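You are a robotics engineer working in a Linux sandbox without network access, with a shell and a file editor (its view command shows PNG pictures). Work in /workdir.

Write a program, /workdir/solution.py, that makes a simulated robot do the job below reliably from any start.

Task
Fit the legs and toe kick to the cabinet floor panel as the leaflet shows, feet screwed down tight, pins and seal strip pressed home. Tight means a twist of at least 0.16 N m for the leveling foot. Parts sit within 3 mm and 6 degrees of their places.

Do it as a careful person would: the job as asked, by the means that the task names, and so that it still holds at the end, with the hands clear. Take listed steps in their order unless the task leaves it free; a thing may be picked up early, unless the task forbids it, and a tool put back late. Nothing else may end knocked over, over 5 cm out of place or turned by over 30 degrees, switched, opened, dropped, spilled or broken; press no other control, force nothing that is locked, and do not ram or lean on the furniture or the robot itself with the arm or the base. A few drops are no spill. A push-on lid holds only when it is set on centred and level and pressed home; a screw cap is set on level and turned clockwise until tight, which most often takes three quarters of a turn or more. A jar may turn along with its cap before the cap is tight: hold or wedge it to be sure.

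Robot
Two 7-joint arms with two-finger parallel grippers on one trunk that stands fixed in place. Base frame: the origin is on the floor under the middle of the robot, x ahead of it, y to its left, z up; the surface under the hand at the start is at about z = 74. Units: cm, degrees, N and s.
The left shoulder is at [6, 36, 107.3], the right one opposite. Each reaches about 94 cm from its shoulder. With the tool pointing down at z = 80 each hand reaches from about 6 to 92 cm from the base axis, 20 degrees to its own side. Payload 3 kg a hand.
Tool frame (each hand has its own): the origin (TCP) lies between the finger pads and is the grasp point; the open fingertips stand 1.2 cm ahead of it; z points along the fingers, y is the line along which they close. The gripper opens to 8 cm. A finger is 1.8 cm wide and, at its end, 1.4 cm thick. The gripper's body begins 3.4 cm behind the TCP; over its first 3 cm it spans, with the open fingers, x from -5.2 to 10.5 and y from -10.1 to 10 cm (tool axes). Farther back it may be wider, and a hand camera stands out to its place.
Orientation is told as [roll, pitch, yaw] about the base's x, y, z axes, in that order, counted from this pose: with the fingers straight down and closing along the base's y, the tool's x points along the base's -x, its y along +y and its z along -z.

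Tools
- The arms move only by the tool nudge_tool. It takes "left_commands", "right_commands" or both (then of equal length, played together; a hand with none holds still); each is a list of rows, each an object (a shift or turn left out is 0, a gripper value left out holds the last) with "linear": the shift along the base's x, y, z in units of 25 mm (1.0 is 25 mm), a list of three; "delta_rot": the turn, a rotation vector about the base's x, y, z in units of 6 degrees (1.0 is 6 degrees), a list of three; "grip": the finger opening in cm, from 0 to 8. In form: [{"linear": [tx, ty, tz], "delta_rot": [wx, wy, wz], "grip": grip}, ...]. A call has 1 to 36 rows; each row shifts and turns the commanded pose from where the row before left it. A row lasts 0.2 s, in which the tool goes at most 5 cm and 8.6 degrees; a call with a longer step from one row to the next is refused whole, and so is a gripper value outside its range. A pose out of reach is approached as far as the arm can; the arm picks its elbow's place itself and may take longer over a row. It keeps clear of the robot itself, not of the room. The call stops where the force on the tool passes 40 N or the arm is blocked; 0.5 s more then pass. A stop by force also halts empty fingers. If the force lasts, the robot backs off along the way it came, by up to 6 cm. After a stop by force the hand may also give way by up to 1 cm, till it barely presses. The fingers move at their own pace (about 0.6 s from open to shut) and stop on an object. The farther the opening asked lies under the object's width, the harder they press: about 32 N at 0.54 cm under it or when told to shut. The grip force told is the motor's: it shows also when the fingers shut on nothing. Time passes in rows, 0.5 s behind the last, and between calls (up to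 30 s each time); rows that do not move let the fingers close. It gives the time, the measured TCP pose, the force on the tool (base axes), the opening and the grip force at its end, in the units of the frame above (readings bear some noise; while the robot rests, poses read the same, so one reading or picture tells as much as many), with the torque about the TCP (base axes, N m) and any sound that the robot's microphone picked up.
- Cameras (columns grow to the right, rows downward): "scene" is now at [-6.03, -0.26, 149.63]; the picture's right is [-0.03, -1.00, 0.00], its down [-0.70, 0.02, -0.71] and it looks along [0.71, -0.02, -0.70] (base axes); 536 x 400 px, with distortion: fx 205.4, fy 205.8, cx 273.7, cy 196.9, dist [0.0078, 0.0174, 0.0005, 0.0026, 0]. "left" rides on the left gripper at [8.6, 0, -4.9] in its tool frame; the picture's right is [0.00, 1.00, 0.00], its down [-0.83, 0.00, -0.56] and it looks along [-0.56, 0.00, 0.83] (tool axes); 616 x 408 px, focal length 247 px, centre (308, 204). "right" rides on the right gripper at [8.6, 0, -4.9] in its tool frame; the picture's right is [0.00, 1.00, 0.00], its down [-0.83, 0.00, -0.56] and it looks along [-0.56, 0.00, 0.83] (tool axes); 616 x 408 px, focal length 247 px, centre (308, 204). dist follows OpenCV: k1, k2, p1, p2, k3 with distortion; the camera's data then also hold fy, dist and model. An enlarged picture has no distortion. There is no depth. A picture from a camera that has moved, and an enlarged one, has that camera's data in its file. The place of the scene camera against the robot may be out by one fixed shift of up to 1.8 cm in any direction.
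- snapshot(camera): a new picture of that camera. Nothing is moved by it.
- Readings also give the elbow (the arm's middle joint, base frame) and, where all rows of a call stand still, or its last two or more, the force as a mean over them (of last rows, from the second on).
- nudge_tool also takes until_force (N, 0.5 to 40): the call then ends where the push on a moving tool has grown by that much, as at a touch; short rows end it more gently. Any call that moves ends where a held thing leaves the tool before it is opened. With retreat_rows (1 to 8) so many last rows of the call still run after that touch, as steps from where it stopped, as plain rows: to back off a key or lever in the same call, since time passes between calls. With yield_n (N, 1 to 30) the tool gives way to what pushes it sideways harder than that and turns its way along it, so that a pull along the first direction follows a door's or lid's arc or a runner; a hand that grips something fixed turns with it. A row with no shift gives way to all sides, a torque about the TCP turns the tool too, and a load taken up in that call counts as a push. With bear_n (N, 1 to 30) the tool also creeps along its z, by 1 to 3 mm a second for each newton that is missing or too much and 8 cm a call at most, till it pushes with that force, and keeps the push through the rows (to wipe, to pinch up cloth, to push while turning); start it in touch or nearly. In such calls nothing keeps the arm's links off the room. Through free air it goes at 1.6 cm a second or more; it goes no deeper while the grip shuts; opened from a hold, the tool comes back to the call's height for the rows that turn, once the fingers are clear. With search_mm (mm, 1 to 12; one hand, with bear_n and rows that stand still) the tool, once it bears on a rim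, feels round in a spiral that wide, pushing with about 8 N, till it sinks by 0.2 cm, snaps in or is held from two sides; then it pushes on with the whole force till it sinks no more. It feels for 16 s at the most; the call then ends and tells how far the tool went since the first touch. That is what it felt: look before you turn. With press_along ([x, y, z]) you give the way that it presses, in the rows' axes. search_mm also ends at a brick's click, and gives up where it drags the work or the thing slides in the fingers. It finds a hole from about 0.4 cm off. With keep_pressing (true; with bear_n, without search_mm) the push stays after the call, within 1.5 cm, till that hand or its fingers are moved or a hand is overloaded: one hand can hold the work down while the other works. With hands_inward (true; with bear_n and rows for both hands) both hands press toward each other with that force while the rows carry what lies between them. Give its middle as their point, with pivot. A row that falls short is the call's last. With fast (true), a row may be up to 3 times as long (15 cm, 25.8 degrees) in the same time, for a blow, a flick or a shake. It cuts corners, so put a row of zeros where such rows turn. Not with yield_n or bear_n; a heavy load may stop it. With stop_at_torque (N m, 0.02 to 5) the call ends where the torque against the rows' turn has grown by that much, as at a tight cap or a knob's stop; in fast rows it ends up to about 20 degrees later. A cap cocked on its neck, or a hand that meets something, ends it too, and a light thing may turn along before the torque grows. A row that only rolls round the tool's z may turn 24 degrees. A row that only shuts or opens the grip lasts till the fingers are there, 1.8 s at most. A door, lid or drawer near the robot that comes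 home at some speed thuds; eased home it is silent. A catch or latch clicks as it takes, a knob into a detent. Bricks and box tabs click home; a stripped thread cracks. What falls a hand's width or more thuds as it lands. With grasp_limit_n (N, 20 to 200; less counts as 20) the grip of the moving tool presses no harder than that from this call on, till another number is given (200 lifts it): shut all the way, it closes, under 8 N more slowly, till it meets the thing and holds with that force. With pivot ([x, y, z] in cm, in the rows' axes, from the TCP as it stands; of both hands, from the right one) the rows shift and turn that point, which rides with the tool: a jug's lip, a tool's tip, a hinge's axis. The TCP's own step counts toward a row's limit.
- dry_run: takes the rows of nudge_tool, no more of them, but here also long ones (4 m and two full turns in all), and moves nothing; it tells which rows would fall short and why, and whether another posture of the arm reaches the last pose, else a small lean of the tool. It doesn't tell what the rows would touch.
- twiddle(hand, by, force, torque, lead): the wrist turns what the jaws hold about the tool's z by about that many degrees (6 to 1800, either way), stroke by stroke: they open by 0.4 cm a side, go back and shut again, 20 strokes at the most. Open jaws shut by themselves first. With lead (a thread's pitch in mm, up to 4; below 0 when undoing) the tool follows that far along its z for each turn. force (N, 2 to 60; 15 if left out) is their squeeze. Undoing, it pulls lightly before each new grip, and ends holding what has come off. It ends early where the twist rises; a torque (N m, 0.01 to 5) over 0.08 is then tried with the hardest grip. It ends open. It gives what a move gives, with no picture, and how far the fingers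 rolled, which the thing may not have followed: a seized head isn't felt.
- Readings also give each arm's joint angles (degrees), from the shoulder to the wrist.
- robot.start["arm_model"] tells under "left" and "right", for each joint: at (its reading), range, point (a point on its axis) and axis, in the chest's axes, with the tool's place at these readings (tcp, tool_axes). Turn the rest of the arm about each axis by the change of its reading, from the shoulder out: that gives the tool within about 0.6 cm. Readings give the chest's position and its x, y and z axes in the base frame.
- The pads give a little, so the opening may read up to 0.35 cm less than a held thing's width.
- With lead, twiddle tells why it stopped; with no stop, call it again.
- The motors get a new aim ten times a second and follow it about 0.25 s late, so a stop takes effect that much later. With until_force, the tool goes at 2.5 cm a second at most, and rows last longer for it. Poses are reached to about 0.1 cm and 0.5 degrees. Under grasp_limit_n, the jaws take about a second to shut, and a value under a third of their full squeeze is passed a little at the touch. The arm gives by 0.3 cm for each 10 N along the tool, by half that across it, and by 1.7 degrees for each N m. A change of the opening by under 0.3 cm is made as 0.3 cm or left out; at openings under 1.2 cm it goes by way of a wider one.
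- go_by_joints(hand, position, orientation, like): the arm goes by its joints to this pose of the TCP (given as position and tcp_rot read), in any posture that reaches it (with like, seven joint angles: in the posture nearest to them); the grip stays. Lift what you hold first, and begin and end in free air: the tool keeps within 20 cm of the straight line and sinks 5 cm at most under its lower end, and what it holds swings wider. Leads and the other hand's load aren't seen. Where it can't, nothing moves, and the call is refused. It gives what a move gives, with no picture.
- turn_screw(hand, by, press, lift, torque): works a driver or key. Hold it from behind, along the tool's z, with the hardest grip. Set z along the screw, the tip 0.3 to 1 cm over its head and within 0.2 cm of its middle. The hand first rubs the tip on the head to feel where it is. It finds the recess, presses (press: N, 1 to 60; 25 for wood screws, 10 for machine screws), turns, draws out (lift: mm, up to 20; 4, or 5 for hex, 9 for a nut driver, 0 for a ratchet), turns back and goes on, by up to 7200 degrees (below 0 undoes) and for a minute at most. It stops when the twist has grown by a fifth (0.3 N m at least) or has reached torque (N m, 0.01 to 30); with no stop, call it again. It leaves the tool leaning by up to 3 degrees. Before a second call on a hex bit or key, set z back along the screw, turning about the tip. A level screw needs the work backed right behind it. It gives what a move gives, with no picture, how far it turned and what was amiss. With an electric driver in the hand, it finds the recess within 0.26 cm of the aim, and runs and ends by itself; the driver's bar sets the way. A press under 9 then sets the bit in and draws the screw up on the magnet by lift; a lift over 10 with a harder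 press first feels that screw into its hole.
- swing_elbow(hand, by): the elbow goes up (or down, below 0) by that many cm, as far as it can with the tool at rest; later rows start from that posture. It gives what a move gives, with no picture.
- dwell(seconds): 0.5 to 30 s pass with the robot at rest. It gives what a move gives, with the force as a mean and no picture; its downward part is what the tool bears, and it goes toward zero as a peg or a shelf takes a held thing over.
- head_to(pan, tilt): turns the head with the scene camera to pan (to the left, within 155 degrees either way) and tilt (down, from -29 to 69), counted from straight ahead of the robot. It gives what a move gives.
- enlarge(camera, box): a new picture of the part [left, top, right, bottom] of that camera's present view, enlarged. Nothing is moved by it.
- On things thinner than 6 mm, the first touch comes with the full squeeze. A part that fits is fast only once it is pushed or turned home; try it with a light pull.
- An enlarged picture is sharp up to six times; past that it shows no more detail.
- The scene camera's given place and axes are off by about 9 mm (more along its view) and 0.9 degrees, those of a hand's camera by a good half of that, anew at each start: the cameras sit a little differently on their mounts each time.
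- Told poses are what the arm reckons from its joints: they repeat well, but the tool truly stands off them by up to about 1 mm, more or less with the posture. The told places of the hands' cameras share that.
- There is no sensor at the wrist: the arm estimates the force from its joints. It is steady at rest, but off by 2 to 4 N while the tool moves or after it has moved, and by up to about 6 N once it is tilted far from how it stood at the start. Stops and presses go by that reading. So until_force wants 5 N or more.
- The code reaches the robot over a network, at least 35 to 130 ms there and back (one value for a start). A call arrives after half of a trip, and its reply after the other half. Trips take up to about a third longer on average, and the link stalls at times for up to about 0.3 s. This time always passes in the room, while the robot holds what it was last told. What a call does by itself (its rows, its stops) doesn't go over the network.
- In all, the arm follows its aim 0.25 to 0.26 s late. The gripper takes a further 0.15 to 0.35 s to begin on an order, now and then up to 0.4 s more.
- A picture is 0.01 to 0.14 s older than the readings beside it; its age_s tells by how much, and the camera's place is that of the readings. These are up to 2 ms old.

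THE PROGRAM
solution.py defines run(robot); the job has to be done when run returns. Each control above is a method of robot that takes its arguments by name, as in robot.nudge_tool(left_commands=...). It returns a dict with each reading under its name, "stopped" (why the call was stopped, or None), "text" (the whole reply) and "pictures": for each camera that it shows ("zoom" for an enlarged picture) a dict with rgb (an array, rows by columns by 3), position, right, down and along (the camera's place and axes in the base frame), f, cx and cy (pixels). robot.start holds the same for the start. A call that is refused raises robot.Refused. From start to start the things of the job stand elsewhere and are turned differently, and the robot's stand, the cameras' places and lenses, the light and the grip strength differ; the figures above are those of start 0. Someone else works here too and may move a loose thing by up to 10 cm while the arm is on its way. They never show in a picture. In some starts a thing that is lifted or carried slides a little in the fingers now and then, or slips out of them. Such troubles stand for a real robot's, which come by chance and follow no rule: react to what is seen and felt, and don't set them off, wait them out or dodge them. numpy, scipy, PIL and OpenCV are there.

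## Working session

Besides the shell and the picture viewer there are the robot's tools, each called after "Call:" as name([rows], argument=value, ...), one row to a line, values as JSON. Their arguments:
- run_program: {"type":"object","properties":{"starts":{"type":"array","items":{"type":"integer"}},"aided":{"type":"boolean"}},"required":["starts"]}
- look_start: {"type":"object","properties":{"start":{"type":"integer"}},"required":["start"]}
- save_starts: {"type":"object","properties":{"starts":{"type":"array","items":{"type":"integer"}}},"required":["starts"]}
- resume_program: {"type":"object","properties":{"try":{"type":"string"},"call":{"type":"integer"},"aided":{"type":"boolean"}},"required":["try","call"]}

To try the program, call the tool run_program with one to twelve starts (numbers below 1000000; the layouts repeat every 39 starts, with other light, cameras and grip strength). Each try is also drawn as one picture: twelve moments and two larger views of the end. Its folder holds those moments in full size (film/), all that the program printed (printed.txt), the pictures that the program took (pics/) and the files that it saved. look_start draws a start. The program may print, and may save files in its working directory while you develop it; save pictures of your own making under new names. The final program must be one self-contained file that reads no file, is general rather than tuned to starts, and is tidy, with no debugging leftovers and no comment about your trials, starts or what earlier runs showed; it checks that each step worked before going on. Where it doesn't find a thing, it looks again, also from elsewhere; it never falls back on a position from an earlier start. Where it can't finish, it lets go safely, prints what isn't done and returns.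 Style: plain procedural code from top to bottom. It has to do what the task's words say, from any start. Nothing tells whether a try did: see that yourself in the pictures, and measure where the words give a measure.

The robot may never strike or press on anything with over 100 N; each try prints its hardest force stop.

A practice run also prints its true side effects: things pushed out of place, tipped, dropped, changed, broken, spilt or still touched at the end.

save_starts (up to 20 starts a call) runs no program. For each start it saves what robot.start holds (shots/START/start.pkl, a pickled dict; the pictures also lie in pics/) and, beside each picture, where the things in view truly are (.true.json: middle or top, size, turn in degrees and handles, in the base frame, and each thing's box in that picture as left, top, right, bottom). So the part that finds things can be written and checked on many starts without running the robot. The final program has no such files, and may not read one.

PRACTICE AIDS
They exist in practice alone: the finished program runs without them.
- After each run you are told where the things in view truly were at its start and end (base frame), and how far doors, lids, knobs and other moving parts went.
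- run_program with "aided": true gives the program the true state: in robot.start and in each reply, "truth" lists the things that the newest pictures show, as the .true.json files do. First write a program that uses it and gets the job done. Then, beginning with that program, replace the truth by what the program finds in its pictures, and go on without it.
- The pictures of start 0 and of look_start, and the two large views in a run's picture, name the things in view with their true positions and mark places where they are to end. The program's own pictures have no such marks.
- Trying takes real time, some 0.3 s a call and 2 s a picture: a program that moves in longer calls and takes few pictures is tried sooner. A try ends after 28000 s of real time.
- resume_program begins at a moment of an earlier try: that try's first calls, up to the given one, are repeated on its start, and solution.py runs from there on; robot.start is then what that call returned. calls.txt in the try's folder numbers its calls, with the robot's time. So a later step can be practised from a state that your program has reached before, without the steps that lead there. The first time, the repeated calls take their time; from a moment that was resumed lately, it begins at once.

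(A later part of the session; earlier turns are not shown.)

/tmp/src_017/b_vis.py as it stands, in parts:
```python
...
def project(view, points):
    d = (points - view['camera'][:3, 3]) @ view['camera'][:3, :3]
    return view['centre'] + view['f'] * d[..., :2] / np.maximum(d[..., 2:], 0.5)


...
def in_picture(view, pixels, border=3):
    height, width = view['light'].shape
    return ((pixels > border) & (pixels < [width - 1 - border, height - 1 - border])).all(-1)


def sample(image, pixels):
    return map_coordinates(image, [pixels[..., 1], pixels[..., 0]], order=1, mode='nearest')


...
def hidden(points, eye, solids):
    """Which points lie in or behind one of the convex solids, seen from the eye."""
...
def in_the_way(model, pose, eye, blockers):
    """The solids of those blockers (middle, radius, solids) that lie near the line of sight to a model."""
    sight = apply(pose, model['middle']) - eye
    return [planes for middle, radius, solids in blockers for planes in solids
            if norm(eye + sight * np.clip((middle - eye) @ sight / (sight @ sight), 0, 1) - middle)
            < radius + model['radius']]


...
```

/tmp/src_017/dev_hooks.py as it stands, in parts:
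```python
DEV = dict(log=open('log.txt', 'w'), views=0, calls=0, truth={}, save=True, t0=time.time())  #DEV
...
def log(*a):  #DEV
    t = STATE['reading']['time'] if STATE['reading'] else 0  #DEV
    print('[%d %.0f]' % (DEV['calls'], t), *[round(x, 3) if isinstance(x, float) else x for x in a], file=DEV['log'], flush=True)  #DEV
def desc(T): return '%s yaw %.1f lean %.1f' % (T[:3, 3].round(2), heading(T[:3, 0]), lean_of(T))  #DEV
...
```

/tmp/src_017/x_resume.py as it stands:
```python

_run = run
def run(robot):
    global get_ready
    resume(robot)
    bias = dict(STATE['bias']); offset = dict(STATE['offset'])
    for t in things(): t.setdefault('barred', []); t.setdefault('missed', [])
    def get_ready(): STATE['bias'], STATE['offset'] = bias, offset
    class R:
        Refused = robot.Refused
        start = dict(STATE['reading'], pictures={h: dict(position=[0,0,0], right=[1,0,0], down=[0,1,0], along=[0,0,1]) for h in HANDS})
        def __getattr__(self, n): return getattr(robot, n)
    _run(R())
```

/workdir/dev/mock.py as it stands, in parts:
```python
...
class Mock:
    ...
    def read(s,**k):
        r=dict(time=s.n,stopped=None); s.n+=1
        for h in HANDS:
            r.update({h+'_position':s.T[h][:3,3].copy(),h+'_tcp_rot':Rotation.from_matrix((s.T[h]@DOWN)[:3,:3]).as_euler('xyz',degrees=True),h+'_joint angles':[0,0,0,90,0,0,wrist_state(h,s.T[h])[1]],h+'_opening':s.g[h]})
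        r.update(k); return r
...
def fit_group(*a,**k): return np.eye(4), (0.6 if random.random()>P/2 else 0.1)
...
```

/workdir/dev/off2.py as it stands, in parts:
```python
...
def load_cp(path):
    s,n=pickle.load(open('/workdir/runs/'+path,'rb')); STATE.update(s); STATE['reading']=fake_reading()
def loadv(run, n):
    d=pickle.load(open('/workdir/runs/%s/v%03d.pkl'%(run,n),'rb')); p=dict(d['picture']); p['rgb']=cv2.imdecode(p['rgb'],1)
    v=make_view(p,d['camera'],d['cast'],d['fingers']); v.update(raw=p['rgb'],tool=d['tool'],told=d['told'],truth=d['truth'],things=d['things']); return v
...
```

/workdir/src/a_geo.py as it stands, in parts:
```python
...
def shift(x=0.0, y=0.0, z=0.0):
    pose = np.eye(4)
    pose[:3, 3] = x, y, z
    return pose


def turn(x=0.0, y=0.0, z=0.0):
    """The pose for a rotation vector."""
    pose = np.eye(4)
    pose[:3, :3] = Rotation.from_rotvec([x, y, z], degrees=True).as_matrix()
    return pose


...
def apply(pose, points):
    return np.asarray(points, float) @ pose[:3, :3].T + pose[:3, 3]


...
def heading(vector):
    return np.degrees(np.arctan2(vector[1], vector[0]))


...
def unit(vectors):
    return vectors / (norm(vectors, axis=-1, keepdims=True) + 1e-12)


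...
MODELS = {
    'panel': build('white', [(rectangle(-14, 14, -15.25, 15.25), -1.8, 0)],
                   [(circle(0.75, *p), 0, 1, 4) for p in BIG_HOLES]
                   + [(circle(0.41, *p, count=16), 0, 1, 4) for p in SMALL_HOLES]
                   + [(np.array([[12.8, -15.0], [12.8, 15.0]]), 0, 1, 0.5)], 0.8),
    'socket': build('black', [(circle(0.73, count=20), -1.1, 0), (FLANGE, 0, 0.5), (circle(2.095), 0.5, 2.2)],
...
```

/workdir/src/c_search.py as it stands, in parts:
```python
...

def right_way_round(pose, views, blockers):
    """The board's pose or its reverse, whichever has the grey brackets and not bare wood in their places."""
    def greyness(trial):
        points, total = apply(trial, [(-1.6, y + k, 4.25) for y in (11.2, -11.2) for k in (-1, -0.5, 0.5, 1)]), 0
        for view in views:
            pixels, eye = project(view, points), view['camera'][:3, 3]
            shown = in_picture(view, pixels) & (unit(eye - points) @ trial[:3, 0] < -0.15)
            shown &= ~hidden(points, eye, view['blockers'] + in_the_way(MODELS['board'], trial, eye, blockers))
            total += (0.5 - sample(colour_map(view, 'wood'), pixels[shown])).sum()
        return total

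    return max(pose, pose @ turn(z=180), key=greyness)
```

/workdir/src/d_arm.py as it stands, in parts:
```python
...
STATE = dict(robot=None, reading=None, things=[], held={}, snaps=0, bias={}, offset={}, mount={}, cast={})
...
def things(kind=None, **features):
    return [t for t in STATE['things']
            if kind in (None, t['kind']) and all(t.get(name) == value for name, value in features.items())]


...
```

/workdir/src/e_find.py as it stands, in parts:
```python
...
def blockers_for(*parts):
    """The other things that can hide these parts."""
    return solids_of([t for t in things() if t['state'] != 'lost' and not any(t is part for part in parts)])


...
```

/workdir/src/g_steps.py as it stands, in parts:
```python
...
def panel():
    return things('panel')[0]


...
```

```bash
cd /workdir && cat dev/off2.py dev/held.py dev/ed.py dev/show.sh dev/build.py; ls runs; ls dev
```

```text
# offline: all sources + checkpoint + fake reading
import sys, glob, os, pickle
os.chdir('/tmp')
for n in ('a_geo','b_vis','c_search','d_arm','e_find','f_plan','g_steps','dev_hooks','h_main'):
    exec(compile(open('/workdir/src/%s.py'%n).read(), '/workdir/src/%s.py'%n, 'exec'), globals())
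DEV['log']=sys.stdout; DEV['save']=False
def fake_reading():
    r=dict(time=0.0)
    for h in HANDS:
        r.update({h+'_position':[48,38*SIDE[h],103], h+'_tcp_rot':[0,0,0], h+'_joint angles':[0]*7, h+'_opening':8.0, h+'_contact_force':[0,0,0], h+'_finger_force':0})
    return r
def load_cp(path):
    s,n=pickle.load(open('/workdir/runs/'+path,'rb')); STATE.update(s); STATE['reading']=fake_reading()
def loadv(run, n):
    d=pickle.load(open('/workdir/runs/%s/v%03d.pkl'%(run,n),'rb')); p=dict(d['picture']); p['rgb']=cv2.imdecode(p['rgb'],1)
    v=make_view(p,d['camera'],d['cast'],d['fingers']); v.update(raw=p['rgb'],tool=d['tool'],told=d['told'],truth=d['truth'],things=d['things']); return v
def overlay(v, items, size=420, label=''):
    us = [contour(MODELS[k], T, v) for k,T in items]
    allp = np.vstack([u[1] for u in us])
    if len(allp)==0: return np.zeros((size,size,3),np.uint8)
    c = (allp.min(0)+allp.max(0))/2; h = (allp.max(0)-allp.min(0)).max()/2*1.15+4
    s = size/(2*h); A = np.array([[s,0,size/2-s*c[0]],[0,s,size/2-s*c[1]]])
    im = cv2.warpAffine(v['raw'], A, (size,size), flags=cv2.INTER_CUBIC)
    im = (255*(im/255.)**0.6).astype(np.uint8)
    for P,uv,n,w,rim in us:
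        for q,r in zip(uv,rim):
            cv2.circle(im, tuple(np.rint((A@[*q,1])*8).astype(int)), 8, (0,255,0) if r else (0,200,255), -1, cv2.LINE_AA, 3)
    cv2.putText(im,label,(3,14),0,0.45,(255,0,255),1)
    return im
def tile(ims, cols, out='/tmp/m.png'):
    h = max(i.shape[0] for i in ims); w = max(i.shape[1] for i in ims)
    M = np.zeros((h*((len(ims)+cols-1)//cols), w*cols, 3), np.uint8)
    for k,i in enumerate(ims): M[k//cols*h:k//cols*h+i.shape[0], k%cols*w:k%cols*w+i.shape[1]] = i
    cv2.imwrite(out, M[...,::-1])
import re
def vid(run, call):
    for l in open('/workdir/runs/%s/log.txt'%run):
        m=re.match(r'\[(\d+) \d+\]\s+view (\d+)',l)
        if m and int(m[1])==call: return int(m[2])
# first held views of a kind, with the grip as it was taken
exec(open('/workdir/dev/off2.py').read())
import re
def held_cases(kind, pattern='01[78]_start*'):
    out=[]
    for path in sorted(glob.glob('/workdir/runs/'+pattern)):
        run=os.path.basename(path); lines=open(path+'/log.txt').read().split('\n'); fresh=False
        for i,l in enumerate(lines):
            if '] choose %s'%kind in l: fresh=True
            if fresh and '] held %s'%kind in l:
                fresh=False; n=int(re.search(r'view (\d+)',lines[i-1])[1]); out.append((run,n,l))
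    return out
def set_tool(hand, T):
    STATE['bias'][hand]=np.zeros(3); STATE['offset'][hand]=np.zeros(3)
    STATE['reading'][hand+'_position']=T[:3,3]; STATE['reading'][hand+'_tcp_rot']=Rotation.from_matrix((T@DOWN)[:3,:3]).as_euler('xyz',degrees=True)
def sub(p, old, new, n=1):
    s=open(p).read(); assert s.count(old)>=1, (p, old); s=s.replace(old,new) if n==0 else s.replace(old,new,n); open(p,'w').write(s)
def between(p, a, b, new):
    s=open(p).read(); i=s.index(a); j=s.index(b,i); open(p,'w').write(s[:i]+new+s[j:])
A,B,C,D,E_,F,G,H=['/workdir/src/%s.py'%n for n in ('a_geo','b_vis','c_search','d_arm','e_find','f_plan','g_steps','h_main')]
show () 
{ 
    awk -v a=$2 -v b=$3 '/^\[[0-9]+ /{n=substr($1,2)+0; on=(n>=a&&n<=b)} on' runs/$1/log.txt | grep -v '^\(left\|right\|chest\|head\|time\)' | cut -c1-${4:-210}
}
import sys, re, os, base64
# usage: build.py main_file [final] [resume=runs/xxx/cp_name.pkl]
order = ['a_geo', 'b_vis', 'c_search', 'd_arm', 'e_find', 'f_plan', 'g_steps']
text = ''.join(open('/workdir/src/%s.py' % n).read() for n in order)
final = 'final' in sys.argv
if not final: text += open('/workdir/src/dev_hooks.py').read()
for n in sys.argv[1:]:
    if n.startswith('resume='):
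        import pickle
        data = open('/workdir/' + n[7:], 'rb').read(); print('resume at call', pickle.loads(data)[1])
        text += '\nRESUME = %r\n' % base64.b64encode(data).decode() + open('/workdir/src/x_resume.py').read()
    elif n != 'final': text += open('/workdir/src/%s.py' % n).read()
if final: text = ''.join(l for l in text.splitlines(True) if not l.rstrip().endswith('#DEV'))
open('/workdir/solution.py', 'w').write(text)
compile(text, 'solution.py', 'exec'); print(len(text.splitlines()), 'lines')
002_start1
003_start0
004_start0
005_start0
006_start0
007_start0
008_start0
009_start1
009_start10
009_start11
009_start12
009_start2
009_start3
009_start4
009_start5
009_start6
009_start7
009_start8
009_start9
010_start1
010_start2
010_start3
010_start4
010_start5
010_start6
011_start2
011_start4
012_start2
012_start4
012_start5
013_start4
014_start4
015_start4
016_start4
017_start0
017_start1
017_start11
017_start12
017_start13
017_start14
017_start15
017_start3
017_start6
017_start7
017_start8
017_start9
018_start1
018_start10
018_start14
018_start16
018_start17
018_start18
018_start2
018_start4
018_start5
018_start6
ba0.py
build.py
cal0.pkl
cover.py
ed.py
held.py
lib.py
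mock.py
mont.py
nominal.py
off.py
off2.py
old
rect.py
show.sh
t1.py
t2.py
t3.py
t4.py
t5.py
vis0.py
```

```bash
cd /workdir && cat > /tmp/e1.py <<'EOF'
exec(open('/workdir/dev/ed.py').read())
s=open(C).read(); i=s.index('def right_way_round')
open(C,'w').write(s[:i]+'''def right_way_round(pose, views, blockers):
    """The board's pose or its reverse, whichever has the grey brackets and not bare wood in their places."""
    brackets = np.array([(-1.6, y + k, 4.25) for y in (11.2, -11.2) for k in (-1, -0.5, 0.5, 1)])

    def greyness(trial):
        points, total = apply(trial, np.vstack([brackets, brackets * [0.5, 0.55, 1]])), 0
        for view in views:
            pixels, eye = project(view, points), view['camera'][:3, 3]
            shown = in_picture(view, pixels) & (unit(eye - points) @ trial[:3, 0] < -0.15)
            shown &= ~hidden(points, eye, view['blockers'] + in_the_way(MODELS['board'], trial, eye, blockers))
            tints = sample(view['red'] + view['yellow'], pixels)
            if shown[8:].any():
                total += (0.8 - tints[:8][shown[:8]] / max(np.median(tints[8:][shown[8:]]), 0.03)).clip(-0.3, 0.5).sum()
        log('greyness', heading(trial[:3, 0]), total)  #DEV
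        return total

    return max(pose, pose @ turn(z=180), key=greyness)
''')
EOF
python3 /tmp/e1.py && cat > /tmp/t1.py <<'EOF'
exec(open('/workdir/dev/off2.py').read())
import io
for path in sorted(glob.glob('/workdir/runs/01[78]_start*')):
    run=os.path.basename(path)
    try: load_cp(run+'/cp_socket0_0.pkl')
    except Exception as e: print(run,e); continue
    b=things('board')[0]
    lines=open(path+'/log.txt').read().split('\n')
    vs=[]; 
    for l in lines:
        m=re.search(r'view (\d+) right',l)
        if m: vs.append(int(m[1]))
        if 'discover board' in l: break
    views=[loadv(run,n) for n in vs[-3:]]
    DEV['log']=io.StringIO()
    p=right_way_round(b['pose'],views,blockers_for(b))
    print(run, vs[-3:], round(heading(b['pose'][:3,0])), '->', round(heading(p[:3,0])), DEV['log'].getvalue().replace('\n',' '))
EOF
python3 /tmp/t1.py
```

```text
017_start0 [9, 10, 11] 90 -> 90 [0 0] greyness 89.928 8.41543 [0 0] greyness -90.072 0 
017_start1 [9, 10, 11] 93 -> 93 [0 0] greyness 92.846 6.55335 [0 0] greyness -87.154 0 
017_start11 [9, 10, 11] 85 -> 85 [0 0] greyness 84.723 6.8163166 [0 0] greyness -95.277 0 
017_start12 [Errno 2] No such file or directory: '/workdir/runs/017_start12/cp_socket0_0.pkl'
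017_start13 [9, 10, 11] 91 -> 91 [0 0] greyness 91.327 6.077305 [0 0] greyness -88.673 0 
017_start14 [9, 10, 11] 91 -> 91 [0 0] greyness 90.757 7.4272294 [0 0] greyness -89.243 0 
017_start15 [Errno 2] No such file or directory: '/workdir/runs/017_start15/cp_socket0_0.pkl'
017_start3 [Errno 2] No such file or directory: '/workdir/runs/017_start3/cp_socket0_0.pkl'
017_start6 [9, 10, 11] 87 -> 87 [0 0] greyness 87.104 8.002312 [0 0] greyness -92.896 0 
017_start7 [Errno 2] No such file or directory: '/workdir/runs/017_start7/cp_socket0_0.pkl'
017_start8 [Errno 2] No such file or directory: '/workdir/runs/017_start8/cp_socket0_0.pkl'
017_start9 [Errno 2] No such file or directory: '/workdir/runs/017_start9/cp_socket0_0.pkl'
018_start1 [9, 10, 11] -87 -> 93 [0 0] greyness -87.208 0 [0 0] greyness 92.792 6.5684347 
018_start10 [9, 10, 11] -90 -> 90 [0 0] greyness -90.065 0 [0 0] greyness 89.935 7.83012 
018_start14 [9, 10, 11] -89 -> 91 [0 0] greyness -89.341 0 [0 0] greyness 90.659 7.305188 
018_start16 [9, 10, 11] -90 -> 90 [0 0] greyness -89.876 0 [0 0] greyness 90.124 7.564414 
018_start17 [9, 10, 11] -89 -> 91 [0 0] greyness -88.806 0 [0 0] greyness 91.194 5.4955387 
018_start18 [9, 10, 11] -92 -> 88 [0 0] greyness -92.274 0 [0 0] greyness 87.726 6.8684783 
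018_start2 [9, 10, 11] 86 -> 86 [0 0] greyness 86.113 8.378703 [0 0] greyness -93.887 0 
018_start4 [9, 10, 11] 91 -> 91 [0 0] greyness 91.046 8.491659 [0 0] greyness -88.954 0 
018_start5 [9, 10, 11] -96 -> 84 [0 0] greyness -95.639 0 [0 0] greyness 84.361 8.147726 
018_start6 [9, 10, 11] -93 -> 87 [0 0] greyness -93.004 0 [0 0] greyness 86.996 8.295952 
```

```bash
cd /workdir && . dev/show.sh; show 017_start11 355 372 | grep -v '    \. ' ; show 017_start14 392 408 | grep -v '    \. '
```

```text
[356 1174]     view 81 left 247.0
[356 1174] refit work by [0.045 0.047 0.102] [-0.   0.  -0.2] score 0.55 1
[356 1174] in place clip 2 [0.05 0.09 0.28] yaw -3.2 lean 0.2 score 0.594 ('toe kick clip', [70.6, 11.1, 79.7], -93.0, 0, [78.0, 81.4])
[359 1186]     view 82 right 247.0
[359 1186] refit work by [-0.068 -0.108  0.046] [0.  0.  0.1] score 0.512 1
[359 1186] in place clip 3 [-0.01 -0.06  0.24] yaw -3.3 lean 0.3 score 0.509 ('toe kick clip', [70.6, -11.3, 79.7], -93.0, 0, [78.0, 81.4])
[359 1186] choose board right cost 0.343 [ 73.2 -21.6  82.  174.7   0.   -0.    0. ] [74.2 -0.1 83.3 90.1  0.  -0.   0. ] open 3.0
[361 1193]     view 83 right 247.0
[361 1193] refit board by [-10.295   0.77   -0.151] [-1.6  0.5  1. ] score 0.557
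[361 1193] TROUBLE the board is not where it was
[362 1196] CHECKPOINT boardNone_1 call 362
[364 1202]     view 84 right 247.0
[366 1206]     view 85 right 247.0
[368 1212]     view 86 right 247.0
[368 1212] refit work by [-0.028  0.039 -0.035] [-0.  0. -0.] score 0.506 1
[368 1212] search board 82 [('[ 73.2  -21.45  74.57] yaw -94.3 lean 0.2', 0.7), ('[ 73.2  -21.45  74.57] yaw -94.3 lean 0.2', 0.7), ('[ 73.19 -21.45  74.58] yaw 85.7 lean 0.2', 0.66)]
[368 1212] found again board [ 73.2  -21.45  74.57] yaw -94.3 lean 0.2 0.695 ('toe kick board', [73.1, -21.8, 78.7], -4.0, 0, [74.6, 82.9])
[371 1251]     view 87 left 247.0
[371 1251] refit work by [ 0.075  0.053 -0.019] [-0.   0.  -0.1] score 0.571 1
[371 1251] in place clip 2 [0.04 0.06 0.18] yaw -3.5 lean 0.2 score 0.612 ('toe kick clip', [70.6, 11.1, 79.7], -93.0, 0, [78.0, 81.4])
[392 1246]     view 89 right 247.0
[394 1251]     view 90 right 247.0
[394 1251] refit work by [-0.046  0.093 -0.076] [-0.  -0.  -0.1] score 0.453 1
[394 1251] in place clip 3 [-0.06 -0.    0.07] yaw -0.7 lean 0.0 score 0.545 ('toe kick clip', [69.2, -10.9, 79.7], -91.0, 0, [78.0, 81.4])
[396 1260]     view 91 right 247.0
[398 1264]     view 92 right 247.0
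[398 1264] refit work by [ 0.017  0.034 -0.025] [ 0.  -0.   0.1] score 0.465 1
[398 1264] in place clip 2 [-0.07 -0.05  0.09] yaw -2.0 lean 0.1 score 0.525 ('toe kick clip', [69.5, 11.5, 79.7], -92.0, 0, [78.0, 81.4])
[398 1264] TROUBLE the board did not go into its place
[398 1264] CHECKPOINT boardNone_1 call 398
[400 1272]     view 93 right 247.0
[402 1276]     view 94 right 247.0
[404 1282]     view 95 right 247.0
[404 1282] refit work by [ 0.026 -0.056  0.01 ] [-0.   0.  -0.2] score 0.393 2
[404 1282] search board 85 [('[61.63 -0.83 75.73] yaw 179.9 lean 0.5', 0.64), ('[61.63 -0.83 75.73] yaw 179.9 lean 0.5', 0.64), ('[61.62 -0.83 75.73] yaw -0.1 lean 0.5', 0.58)]
[404 1282] found again board [61.63 -0.83 75.73] yaw 179.9 lean 0.5 0.639 ('toe kick board', [61.2, -0.7, 79.9], -90.0, 0, [75.8, 84.1])
[407 1322]     view 96 left 247.0
[407 1322] refit work by [-0.056 -0.058 -0.008] [-0.  -0.   0.1] score 0.547 1
[407 1322] in place clip 2 [-0.05  0.12  0.38] yaw -1.4 lean 0.3 score 0.666 ('toe kick clip', [69.5, 11.5, 79.7], -92.0, 0, [78.0, 81.4])
```

```bash
cd /workdir && cat > /tmp/t1.py <<'EOF'
exec(open('/workdir/dev/off2.py').read())
for run,cp,vs,pose in (('017_start11','cp_boardNone_1.pkl',[84,85,86],shift(73.2,-21.45,74.57)@turn(z=-94.3)),('017_start14','cp_boardNone_1.pkl',[93,94,95],shift(61.63,-0.83,75.73)@turn(z=179.9))):
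    load_cp(run+'/'+cp); b=things('board')[0]
    views=[loadv(run,n) for n in vs]
    print(desc(right_way_round(pose,views,blockers_for(b))))
EOF
python3 /tmp/t1.py; grep -n "pin" runs/018_start1/log.txt | grep -v '    \. ' | cut -c1-220 | head -80
```

```text
[0 0] greyness -94.3 -1.938173
[0 0] greyness 85.7 3.2139013
[ 73.2  -21.45  74.57] yaw 85.7 lean 0.0
[0 0] greyness 179.9 0
[0 0] greyness -0.1 7.516074
[61.63 -0.83 75.73] yaw -0.1 lean 0.0
75:[46 111] discover pin [74.6  31.04 76.57] yaw -0.2 lean 0.1 0.717 4
76:[46 111] discover pin [74.62 36.54 76.59] yaw 0.2 lean 0.2 0.715 3
77:[46 111] discover pin [74.57 25.54 76.56] yaw -0.0 lean 0.1 0.712 2
78:[46 111] discover pin [74.53 20.05 76.57] yaw 0.4 lean 0.1 0.687 1
281:[174 431] CHECKPOINT pin0_0 call 174
282:[174 431] choose pin left cost 0.495 [ 74.5  20.1  78.  -29.6   0.   -0.    0. ] [ 52.4   7.5  78.1 -88.4   0.   -0.    0. ] open 2.9 at [0.  0.  1.4]
286:[177 443] refit pin by [-0.011 -0.038 -0.014] [ 0.1  0.1 -0.8] score 0.743
293:[183 452] held pin by [-0.073 -0.025  0.117] [ 0.1 -2.3 -0.8] score 0.559 1 0.559
300:[186 460] spin 1.353 lowered [-0.032 -0.08   0.517]
311:[194 471] in place pin 0 [ 0.01  0.01 -0.06] yaw 31.4 lean 0.1 score 0.739 ('locking pin', [52.1, 7.5, 76.0], -147.0, 0, [74.5, 77.5])
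312:[194 471] CHECKPOINT pin1_0 call 194
313:[194 471] choose pin left cost 0.535 [ 74.5  26.   78.  -75.    0.   -0.    0. ] [ 52.7  -7.3  78.2 -88.1   0.   -0.    0. ] open 2.9 at [-0.12  0.43  1.4 ]
316:[196 475] refit pin by [-0.019 -0.012 -0.01 ] [ 0.1  0.  -0.9] score 0.865
323:[202 484] held pin by [-0.196  0.027  0.157] [ 0.6 -3.5  3.3] score 0.545 11 0.497
330:[205 491] spin -14.793 lowered [ 0.092 -0.117  1.552]
348:[217 506] held pin by [-0.025 -0.019 -0.009] [-0.2  0.6  1. ] score 0.515 1 0.515
355:[220 512] spin -12.828 lowered [ 0.048 -0.086  1.58 ]
373:[232 527] held pin by [-0.029 -0.005 -0.018] [-0.1  1.6  0.5] score 0.471 11 0.471
380:[235 534] spin -11.61 lowered [-0.021 -0.016  1.57 ]
407:[254 563] TROUBLE the pin did not go into its place
409:[255 568] CHECKPOINT pin1_1 call 255
418:[261 581] search pin 19 [('[63.01 -4.14 75.92] yaw -0.0 lean 2.2', 0.8), ('[63.01 -4.14 75.92] yaw -0.0 lean 2.2', 0.8), ('[63.01 -4.14 75.92] yaw -0.1 lean 2.2', 0.8)]
419:[261 581] found again pin [63.01 -4.14 75.92] yaw -0.0 lean 2.2 0.798 ('cabinet floor panel', [61.7, 0.4, 74.9], -87.0, 0, [74.0, 75.8])
420:[261 581] choose pin left cost 0.681 [ 63.   -4.1  77.3 -15.   -0.3  -2.2   0. ] [ 52.8  -7.7  78.1 -86.9   0.   -0.    0. ] open 2.9 at [0.  0.  1.4]
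423:[263 589] refit pin by [-0.005 -0.023  0.007] [-0.6 -0.6 -0.1] score 0.734
430:[269 598] held pin by [-0.025  0.034  0.063] [-0.1  0.6  0.2] score 0.441 11 0.441
437:[272 605] spin -7.778 lowered [0.069 0.013 0.361]
453:[284 622] in place pin 1 [-0.    0.02  0.09] yaw -165.0 lean 0.0 score 0.18 ('locking pin', [52.2, -7.7, 77.8], 53.0, 180, [76.3, 79.2])
459:[288 630] in place pin 1 [ 0.05  0.05 -0.4 ] yaw -164.9 lean 0.0 score 0.452 ('locking pin', [52.2, -7.7, 77.8], 53.0, 180, [76.3, 79.2])
460:[288 630] TROUBLE the pin does not sit in its place
462:[289 632] CHECKPOINT pin1_2 call 289
471:[295 643] search pin 7 [('[52.37 -7.65 76.36] yaw -70.2 lean 2.7', 0.72), ('[52.37 -7.65 76.36] yaw -70.0 lean 2.7', 0.72), ('[52.37 -7.65 76.36] yaw -68.4 lean 2.7', 0.71)]
472:[295 643] found again pin [52.37 -7.65 76.36] yaw -70.2 lean 2.7 0.719 ('leg socket', [52.6, -10.2, 76.3], 101.0, 0, [74.7, 78.0])
473:[295 643] choose pin left cost 0.819 [ 52.1  -7.2  77.8 -70.2   0.6  -2.7   0. ] [ 52.7  -7.2  78.1 -86.9   0.   -0.    0. ] open 2.9 at [-0.45  0.    1.4 ]
476:[297 652] refit pin by [-0.009 -0.107 -0.012] [-2.4  0.5  0.9] score 0.761
483:[303 660] held pin by [-0.018  0.005  0.042] [ 0.2  0.2 -0.4] score 0.405 11 0.405
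490:[306 667] spin -7.734 lowered [0.003 0.001 0.353]
506:[318 684] in place pin 1 [-0.03  0.01  0.33] yaw 179.9 lean 0.0 score 0.221 ('locking pin', [52.2, -7.6, 77.8], 32.0, 180, [76.3, 79.2])
512:[322 693] in place pin 1 [ 0.13  0.03 -0.45] yaw 179.9 lean 0.1 score 0.384 ('locking pin', [52.2, -7.6, 77.8], 32.0, 180, [76.3, 79.2])
513:[322 693] TROUBLE the pin does not sit in its place
515:[323 694] CHECKPOINT pin1_3 call 323
524:[329 706] search pin 10 [('[52.33 -7.58 76.38] yaw -86.9 lean 1.9', 0.74), ('[52.33 -7.58 76.38] yaw -87.2 lean 1.9', 0.73), ('[52.33 -7.58 76.38] yaw -88.4 lean 1.9', 0.72)]
525:[329 706] found again pin [52.33 -7.58 76.38] yaw -86.9 lean 1.9 0.736 ('leg socket', [52.6, -10.2, 76.3], 99.0, 0, [74.7, 78.0])
526:[329 706] choose pin left cost 0.761 [ 52.3  -7.1  77.8 -86.9   0.7  -1.8   0. ] [ 52.7  -7.2  78.1 -87.    0.   -0.    0. ] open 2.9 at [-0.45  0.    1.4 ]
529:[331 715] refit pin by [-0.044 -0.065 -0.009] [-2.6  1.2  1.9] score 0.754
536:[337 722] held pin by [ 0.002 -0.019  0.063] [-0.1  0.1  1. ] score 0.412 11 0.412
543:[340 728] spin -5.749 lowered [-0.009 -0.017  0.243]
559:[352 745] in place pin 1 [-0.01  0.02  0.33] yaw 179.6 lean 0.0 score 0.211 ('locking pin', [52.2, -7.6, 77.8], 32.0, 180, [76.3, 79.2])
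565:[356 754] in place pin 1 [ 0.15  0.06 -0.44] yaw 179.9 lean 0.1 score 0.403 ('locking pin', [52.2, -7.6, 77.8], 32.0, 180, [76.3, 79.2])
566:[356 754] TROUBLE the pin does not sit in its place
568:[357 755] CHECKPOINT pin1_4 call 357
577:[363 767] search pin 9 [('[52.29 -7.58 76.38] yaw -88.4 lean 1.4', 0.74), ('[52.29 -7.58 76.38] yaw -88.4 lean 1.4', 0.74), ('[52.29 -7.58 76.38] yaw -88.5 lean 1.4', 0.74)]
578:[363 767] found again pin [52.29 -7.58 76.38] yaw -88.4 lean 1.4 0.742 ('leg socket', [52.6, -10.2, 76.3], 99.0, 0, [74.7, 78.0])
579:[363 767] choose pin left cost 0.731 [ 52.2  -7.2  77.8 -88.4   0.8  -1.2   0. ] [ 52.7  -7.2  78.1 -86.9   0.   -0.    0. ] open 2.9 at [-0.45  0.    1.4 ]
582:[365 776] refit pin by [-0.004 -0.064  0.002] [-2.8  1.   1.6] score 0.74
589:[371 782] held pin by [-0.011  0.015  0.011] [ 0.1 -0.  -0.6] score 0.426 11 0.426
596:[374 790] spin -5.339 lowered [-0.034 -0.005  0.31 ]
612:[386 806] in place pin 1 [-0.01  0.    0.22] yaw 179.7 lean 0.0 score 0.23 ('locking pin', [52.2, -7.7, 77.8], 31.0, 180, [76.3, 79.2])
618:[390 815] in place pin 1 [ 0.1  -0.01 -0.5 ] yaw 179.9 lean 0.0 score 0.411 ('locking pin', [52.2, -7.7, 77.8], 31.0, 180, [76.3, 79.2])
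619:[390 815] TROUBLE the pin does not sit in its place
621:[391 816] CHECKPOINT pin1_5 call 391
630:[397 828] search pin 9 [('[52.29 -7.61 76.43] yaw -89.5 lean 2.7', 0.7), ('[52.27 -7.63 77.53] yaw 0.1 lean 179.1', 0.7), ('[52.29 -7.61 76.43] yaw -89.8 lean 2.7', 0.7)]
631:[397 828] found again pin [52.29 -7.61 76.43] yaw -89.5 lean 2.7 0.702 ('locking pin', [52.2, -7.7, 77.8], 31.0, 180, [76.3, 79.2])
632:[397 828] choose pin left cost 0.78 [ 52.2  -7.2  77.8 -89.6   1.9  -1.8   0. ] [ 52.7  -7.2  78.1 -87.    0.   -0.    0. ] open 2.9 at [-0.45  0.    1.4 ]
635:[399 836] refit pin by [-0.021 -0.019 -0.006] [-3.6  1.4  1.4] score 0.754
642:[405 844] held pin by [-0.017 -0.045  0.055] [ 0.  -0.1  1.5] score 0.433 11 0.433
649:[408 851] spin -5.258 lowered [-0.03   0.034  0.213]
665:[420 868] in place pin 1 [0.   0.21 0.03] yaw -179.4 lean 0.2 score 0.716 ('locking pin', [52.3, -7.6, 77.8], 34.0, 180, [76.3, 79.2])
666:[420 868] TROUBLE the pin is not fast
668:[421 870] CHECKPOINT pin1_6 call 421
681:[430 884] in place pin 1 [-0.02 -0.04  0.29] yaw -179.9 lean 0.0 score 0.254 ('locking pin', [52.2, -7.7, 77.8], 34.0, 180, [76.3, 79.2])
687:[434 892] in place pin 1 [ 0.1   0.07 -0.38] yaw 179.9 lean 0.1 score 0.431 ('locking pin', [52.2, -7.7, 77.8], 34.0, 180, [76.3, 79.2])
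688:[434 892] TROUBLE the pin is not fast
690:[435 894] CHECKPOINT pin1_7 call 435
704:[445 910] in place pin 1 [-0.    0.17  0.07] yaw -179.9 lean 0.1 score 0.714 ('locking pin', [52.3, -7.7, 77.8], 34.0, 180, [76.3, 79.2])
705:[445 910] TROUBLE the pin is not fast
707:[446 913] CHECKPOINT pin1_8 call 446
720:[455 926] in place pin 1 [-0.01  0.11  0.1 ] yaw -178.8 lean 0.1 score 0.7 ('locking pin', [52.4, -7.8, 77.8], 33.0, 180, [76.3, 79.2])
721:[455 926] TROUBLE the pin is not fast
723:[456 928] CHECKPOINT pin1_9 call 456
```

```bash
cd /workdir && . dev/show.sh; show 018_start1 84 128 200
```

```text
[84 210]     . l 4  [52.94 11.33 84.76] [  0.    0.1 -89.7] F [0.5 0.8 0.2] g 5.6 0.0 
[85 214]     . r 18  [ 48.03 -37.96 103.1 ] [ 0.1 -0.4  0.2] F [ 0.4  0.9 -0.2] g 5.62 0.0 
[86 214]     view 31 left 247.0
[86 214] refit work by [0.188 0.149 0.017] [ 0.  -0.   0.3] score 0.587 1
[86 214] choose socket left cost 0.024 [ 67.6  24.1  78.6 -60.4   0.   -0.    0. ] [ 70.   11.4  77.8 -59.7   0.   -0.    0. ] open 5.55 at [0. 0. 2.]
[87 217]     . l 9  [67.61 24.17 83.17] [  0.    0.  -60.7] F [0.7 1.5 1.5] g 5.6 0.0 
[88 217]     view 32 left 247.0
[88 217] refit socket by [-0.072  0.031  0.036] [ 0.2 -0.2 -0.2] score 0.6
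[89 219]     . l 3 {'until_force': 12} [67.44 24.03 80.23] [  0.    0.  -60.7] F [1.1 0.8 0.6] g 5.6 0.0 
[90 220]     . l 4 {'until_force': 10} [67.49 24.1  78.63] [  0.    0.  -60.7] F [1.  1.2 1.4] g 5.6 0.1 
[91 222]     . l 1  [67.48 24.11 78.62] [  0.    0.  -60.7] F [1.  1.2 1.5] g 4.05 32.8 
[92 223]     . l 4  [67.47 24.11 81.1 ] [  0.    0.  -60.7] F [0.2 0.2 1.5] g 4.05 33.2 
[93 225]     . l 7  [70.01 11.36 80.74] [  0.2  -0.2 -59.5] F [0.4 0.4 0.7] g 4.05 33.1 
[94 225]     view 33 left 247.0
[94 225] held socket by [0.012 0.007 0.037] [-0.1  0.2 -0.4] score 0.686 1 0.686
[94 225] refit work by [ 0.104 -0.023 -0.068] [0. 0. 0.] score 0.543 1
[95 227]     . l 2 {'until_force': 12} [70.06 11.41 79.45] [ -0.6  -0.2 -60. ] F [1.1 0.8 1.3] g 4.05 32.4 
[96 227]     . l 1 {'until_force': 10} [70.15 11.3  79.15] [ -0.6  -0.2 -60. ] F [0.2 1.4 1.7] g 4.05 32.3 
[97 229]     . l 7 {'until_force': 9} [70.16 11.36 78.5 ] [ -0.6  -0.2 -60. ] F [0.1 1.1 1.6] g 4.05 32.4 {'stopped': 'stopped in row 6 (left hand): FORCE'}
[97 229] lowered [0.04  0.002 0.74 ] [-0.1  0.3  0.2]
[98 239]     . l 5 {'bear_n': 10, 'search_mm': 4, 'press_along': [0, 0, -1]} [69.21 11.66 78.4 ] [ -0.1  -0.6 -60.5] F [ 4.4 -3.3  9.2] g 4.05 32.4 {'the left tool went since the first touch': '[-0.93
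[98 239] searched [-0.91   0.302  0.64 ]
[99 240]     . l 2  [69.81 11.65 80.04] [ -0.6   0.2 -60. ] F [0.4 1.3 1.1] g 4.05 32.2 
[100 241]     . l 1  [70.15 11.32 80.71] [ -0.5  -0.5 -60.5] F [0.8 1.4 0.5] g 4.05 31.8 
[101 241]     view 34 left 247.0
[101 241] held socket by [ 0.019 -0.021  0.509] [-0.1 -0.8  2.5] score 0.668 1 0.668
[101 241] refit work by [0.376 0.047 0.022] [-0.   0.   1.4] score 0.458 1
[102 242]     . l 1 {'until_force': 12} [70.27 11.61 80.11] [ -0.3   0.6 -56.4] F [0.1 0.5 1.5] g 4.05 32.4 
[103 243]     . l 2 {'until_force': 10} [70.28 11.55 79.55] [ -0.4   0.6 -56.4] F [0.  1.1 1.5] g 4.05 31.6 
[104 244]     . l 6 {'until_force': 9} [70.27 11.53 79.47] [ -0.4   0.6 -56.4] F [0.5 1.1 1.9] g 4.05 31.8 {'stopped': 'stopped in row 4 (left hand): FORCE'}
[104 244] lowered [ 0.023 -0.046  1.18 ] [ 0.1  0.  -0.1]
[105 262]     . l 5 {'bear_n': 10, 'search_mm': 4, 'press_along': [0, 0, -1]} [70.22 11.61 79.48] [ -0.2   0.2 -56.1] F [ 1.5 -1.2  8.5] g 4.05 32.2 {'the left tool went since the first touch': '[-0.0
[105 262] searched [-0.027  0.034  1.19 ]
[106 262]     . l 2  [70.18 11.74 80.74] [ -0.5   1.1 -56.2] F [-0.1  0.4  1.2] g 4.05 32.0 
[107 263]     . l 1  [70.29 11.58 81.17] [ -0.5   1.1 -56.2] F [0.5 0.4 0.6] g 4.05 32.7 
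[108 263]     view 35 left 247.0
[108 263] held socket by [-0.066 -0.067 -0.027] [-0.   0.3  0. ] score 0.698 1 0.698
[108 263] refit work by [-0.008 -0.022 -0.011] [-0. -0. -0.] score 0.491 1
[109 265]     . l 2 {'until_force': 12} [70.29 11.59 80.05] [ -0.6   0.  -56.2] F [0.2 0.3 1.4] g 4.05 32.6 
[110 266]     . l 2 {'until_force': 10} [70.16 11.75 79.62] [ -0.7   0.  -56.2] F [-0.2  0.4  1.3] g 4.05 32.0 
[111 267]     . l 7 {'until_force': 9} [70.27 11.66 79.49] [ -0.7   0.  -56.2] F [0.1 1.  1.7] g 4.05 32.1 {'stopped': 'stopped in row 4 (left hand): FORCE'}
[111 267] lowered [0.012 0.014 1.239] [-0.3  0.1  0.1]
[112 284]     . l 5 {'bear_n': 10, 'search_mm': 4, 'press_along': [0, 0, -1]} [70.19 11.69 79.46] [ -0.5  -0.1 -56.7] F [-2.4 -1.5 10.4] g 4.05 32.8 {'the left tool went since the first touch': '[-0.0
[112 284] searched [-0.068  0.044  1.209]
[113 286]     . l 2 {'until_force': 15} [70.16 11.88 81.02] [ -0.5  -0.2 -56.2] F [0.  0.4 0. ] g 4.05 32.4 
[114 288]     . l 7  [65.03  1.13 81.87] [ -0.5  -0.1 -58.4] F [0.3 1.4 1.5] g 4.05 31.9 
[115 291]     . l 10 {'until_force': 7} [65.12  1.27 79.47] [ -0.5  -0.1 -58.4] F [1.4 0.6 3. ] g 4.05 32.4 {'stopped': 'stopped in row 10 (left hand): FORCE'}
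[116 292]     . l 1  [65.11  1.28 79.47] [ -0.5  -0.1 -58.4] F [1.3 0.6 2.4] g 4.95 0.2 
[117 294]     . l 5  [65.08  1.35 83.95] [ -0.5  -0.1 -58.3] F [ 0.5 -0.3  1.4] g 4.95 0.0 
[117 294] TROUBLE the socket did not go into its place
[118 295]     . l 5  [65.05  1.3  93.06] [ -0.5  -0.1 -58.4] F [0.6 0.5 1.1] g 4.95 0.0 
[118 295] CHECKPOINT socket2_1 call 118
[119 298]     . l 11  [59.58  0.02 91.73] [-0.1  0.   0. ] F [0.  1.7 2.4] g 8.0 0.0 
[120 298]     view 36 left 247.0
[121 302]     . l 14  [64.48  2.57 92.51] [  0.   10.  -74.8] F [-0.4  1.5  0.7] g 8.0 0.0 
[122 302]     view 37 left 247.0
[123 307]     . l 20  [61.57 -4.22 91.78] [ 0.3  0.2 50. ] F [0.9 0.6 2.1] g 8.0 0.1 
[124 307]     view 38 left 247.0
[124 307] refit work by [-1.032  0.051 -0.014] [ 0. -0.  0.] score 0.59 2
[124 307] stage one [('[65.1   1.22 76.9 ] yaw -90.6 lean 0.2', 0.75), ('[65.1   1.22 76.9 ] yaw -90.6 lean 0.2', 0.75)]
[124 307] search socket 20 [('[65.1   1.22 76.9 ] yaw -90.6 lean 0.2', 0.75), ('[65.1   1.22 76.9 ] yaw -90.6 lean 0.2', 0.75), ('[65.1   1.22 76.9 ] yaw -90.6 lean 0.2', 0.75)]
[124 307] found again socket [65.1   1.22 76.9 ] yaw -90.6 lean 0.2 0.754 ('leg socket', [65.0, 0.0, 77.5], -91.0, 0, [75.8, 79.1])
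[124 307] choose socket left cost 0.04 [65.1  1.2 78.9 44.4 -0.2 -0.   0. ] [69.2 11.6 77.7 46.8  0.  -0.   0. ] open 5.55 at [0. 0. 2.]
[125 332]     . l 7  [65.06  1.25 83.35] [-0.3  0.1 44.4] F [1.  0.9 2. ] g 5.6 0.1 
[126 332]     view 39 left 247.0
[126 332] refit socket by [ 0.01   0.004 -0.043] [0.2 0.2 0.4] score 0.727
[127 334]     . l 3 {'until_force': 12} [65.13  1.23 80.51] [-0.3  0.1 44.9] F [-0.2  1.5  2.5] g 5.6 0.1 
[128 335]     . l 4 {'until_force': 10} [65.1   1.23 78.86] [-0.3  0.1 44.9] F [0.  0.7 2.2] g 5.6 0.1 
```

```bash
cd /workdir && for r in runs/018_start*; do echo == $r; grep -E "lowered|searched|poked" $r/log.txt | sed -E 's/^\[([0-9]+) [0-9]+\] /\1 /' | cut -c1-75 | head -30 | paste - - - | column -t -s $'\t' | cut -c1-230; done | head -90
```

```text
== runs/018_start1
== runs/018_start10
== runs/018_start14
== runs/018_start16
== runs/018_start17
== runs/018_start18
== runs/018_start2
== runs/018_start4
== runs/018_start5
== runs/018_start6bash: column: command not found
bash: column: command not found
bash: column: command not found
bash: column: command not found
bash: column: command not found
bash: column: command not found
bash: column: command not found
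bash: column: command not found
bash: column: command not found
bash: column: command not found
```

```bash
cd /workdir && cat > dev/lowered.py <<'EOF'
import sys,glob,re,os
pat=sys.argv[1]
for path in sorted(glob.glob('/workdir/runs/'+pat)):
    out={}; kind=None
    for l in open(path+'/log.txt'):
        m=re.search(r'\] choose (\w+)',l)
        if m: kind=m[1]
        m=re.search(r'(lowered|searched|poked) \[([^\]]*)\]',l)
        if m:
            v=[float(x) for x in m[2].split()]
            out.setdefault(kind,[]).append({'lowered':'','searched':'s','poked':'p'}[m[1]]+'%.2f'%v[2])
    print(os.path.basename(path), ' | '.join(k+' '+' '.join(v) for k,v in out.items()))
EOF
python3 dev/lowered.py '01[78]_start*'
```

```text
017_start0 socket 1.14 s0.03 1.17 s0.05 1.12 s0.02 -0.02 | pin 1.66 s0.45 1.32 0.65 s0.25 1.44 0.54 0.55 | leg 0.01 -0.04 -0.12 0.02 | clip 0.74 1.10 | foot 1.47 1.33 1.45 1.41
017_start1 socket 0.04 -0.01 1.04 s0.04 0.06 | pin 1.53 0.48 1.54 1.54 s1.51 1.49 1.49 s0.18 0.55 1.36 0.57 | leg -0.04 -0.07 1.48 s0.01
017_start11 socket 0.07 -0.04 0.03 -0.02 | pin 0.53 1.18 s0.48 1.54 1.57 s1.44 1.59 1.59 s0.37 1.37 0.54 | leg -0.07 0.06 0.02 0.04 | clip 0.66 0.73 | foot 1.36 1.33 1.40 1.42
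017_start12 
017_start13 socket 0.08 0.09 1.03 s0.04 -0.01 | pin 0.57 1.60 1.56 s0.35 1.39 0.60 1.37 0.57 | leg -0.06 0.05 0.07 1.48 s-0.04 | clip 0.62 1.14 | foot 1.34 1.45 1.46 1.45
017_start14 socket 0.04 0.06 0.96 s0.02 0.95 s-0.01 | pin 1.40 0.54 1.32 0.58 1.48 0.44 1.31 0.64 | leg 0.06 -0.00 -0.13 -0.09 | clip 0.70 1.12 | foot 1.45 1.44 1.37 1.35
017_start15 
017_start3 
017_start6 socket 0.04 -0.01 0.07 0.01 | pin 0.56 1.53 1.55 s0.95 1.58 1.56 s0.86 1.37 0.49
017_start7 
017_start8 
017_start9 
018_start1 socket 0.04 -0.03 0.74 s0.64 1.18 s1.19 1.24 s1.21 -0.03 0.01 | pin 0.52 1.55 p1.56 p1.54 p1.56 p1.56 p1.57 1.58 p1.61 p1.57 p1.60 p1.59 p1.59 1.57 p1.61 p1.62 p1.62 p1.62 p1.58 0.36 0.35 0.24 0.31 0.21
018_start10 socket 0.04 1.18 s0.07 0.01 0.01 | pin 1.08 p0.49 0.41 1.13 p0.55 1.17 p0.61 | leg -0.04 -0.04 0.08 0.17 | clip 0.68 1.21 | foot 1.36 1.39 1.38 1.37
018_start14 socket -0.03 0.01 0.04 0.00 | pin 0.57 0.52 0.57 1.23 p0.67 | leg 0.07 -0.08 0.07 -0.13 | clip 0.72 1.20 | foot 1.39 1.35 1.35 1.40
018_start16 socket 0.02 -0.06 1.19 s0.07 0.03 | pin 0.49 1.18 p0.58 0.59 0.66 | leg -0.01 -0.06 -0.09 -0.05 | clip 0.70 1.19 | foot 1.43 1.41 1.39 1.46
018_start17 socket 0.07 0.02 0.12 -0.01 | pin 0.55 1.24 p0.63 0.56 0.60 | leg -0.05 0.03 -0.14 -0.04 | clip 0.69 1.05 | foot 1.36 1.43 1.39 1.41
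018_start18 socket 0.00 0.04 0.05 0.94 s-0.01 | pin 0.65 1.14 p0.54 0.61 0.67 | leg -0.09 -0.03 -0.01 -0.04 | clip 0.69 0.75 | foot 1.38 1.32 1.44 1.41
018_start2 socket 0.03 1.15 s0.06 0.08 0.02 | pin 0.57 0.64 0.58 0.70 | leg 0.03 -0.06 0.14 0.07 | clip 0.72 0.68 | foot 1.32 1.29 1.36 1.45
018_start4 socket -0.03 -0.03 0.02 -0.05 | pin 0.56 0.56 0.87 p0.87 p0.57 1.31 p0.67 | leg -0.02 -0.09 0.01 0.05 | clip 0.77 0.72 | foot 1.38 1.40 1.39 1.49
018_start5 socket 0.01 -0.04 0.96 s-0.01 0.95 s0.03 | pin 1.17 p0.51 1.28 p0.60 0.54 1.16 p0.56 | leg 1.48 s0.01 -0.00 0.10 -0.12 | clip 0.69 1.13 | foot 1.40 1.40 1.36 1.37
018_start6 socket 0.00 -0.04 1.00 s-0.02 0.05 | pin 1.15 p0.57 1.24 p0.58 1.19 p0.58 0.61 | leg -0.03 0.02 -0.05 -0.04 | clip 0.56 1.18 | foot 1.40 1.38 1.33 1.36
```

```bash
cd /workdir && cat > /tmp/t2.py <<'EOF'
exec(open('/workdir/dev/off2.py').read())
load_cp('018_start1/cp_socket2_0.pkl')
import copy
for n in (33,34,35):
    v=loadv('018_start1',n)
    STATE['things']=[dict(t,barred=[],missed=[]) for t in v['things']]
    group = [(t['kind'], t['pose'], blockers_for(t)) for t in [panel(), *things(state='fitted')]]
    pivot = panel()['pose'][:3, 3]
    print(n, desc(panel()['pose']), [(t['centre'],t['yaw']) for t in v['truth'] if 'panel' in t['name']])
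    for d in ([0.2, 0.2, 0.07, 0, 0, 0.7],[0.7, 0.7, 0.07, 0, 0, 2.0],[0.5,0.5,0.07,0,0,1.0]):
        t=time.time(); m,s=fit_group(group,pivot,[v],d); print('   ',desc(m@panel()['pose']),round(s,3),round(time.time()-t,2))
cv2.imwrite('/tmp/m.png',cv2.resize(loadv('018_start1',34)['raw'][...,::-1],None,fx=1.5,fy=1.5))
EOF
python3 /tmp/t2.py
```

```text
33 [62.79  0.15 75.81] yaw 0.3 lean 0.0 [([62.5, 0.1, 74.9], -90.0)]
    [62.89  0.13 75.74] yaw 0.4 lean 0.0 0.54 0.08
    [62.89  0.13 75.74] yaw 0.4 lean 0.0 0.54 0.06
    [62.89  0.13 75.74] yaw 0.4 lean 0.0 0.54 0.06
34 [62.89  0.13 75.74] yaw 0.4 lean 0.0 [([61.9, 0.2, 74.9], -88.0)]
    [63.27  0.17 75.76] yaw 1.8 lean 0.0 0.434 0.07
    [62.4  -0.51 75.62] yaw 1.8 lean 0.0 0.549 0.07
    [62.4  -0.51 75.62] yaw 1.8 lean 0.0 0.549 0.07
35 [63.27  0.17 75.76] yaw 1.8 lean 0.0 [([61.9, 0.2, 74.9], -88.0)]
    [63.26  0.15 75.75] yaw 1.8 lean 0.0 0.496 0.06
    [63.42 -0.42 75.61] yaw 1.8 lean 0.0 0.585 0.06
    [63.42 -0.42 75.61] yaw 1.8 lean 0.0 0.585 0.06
```

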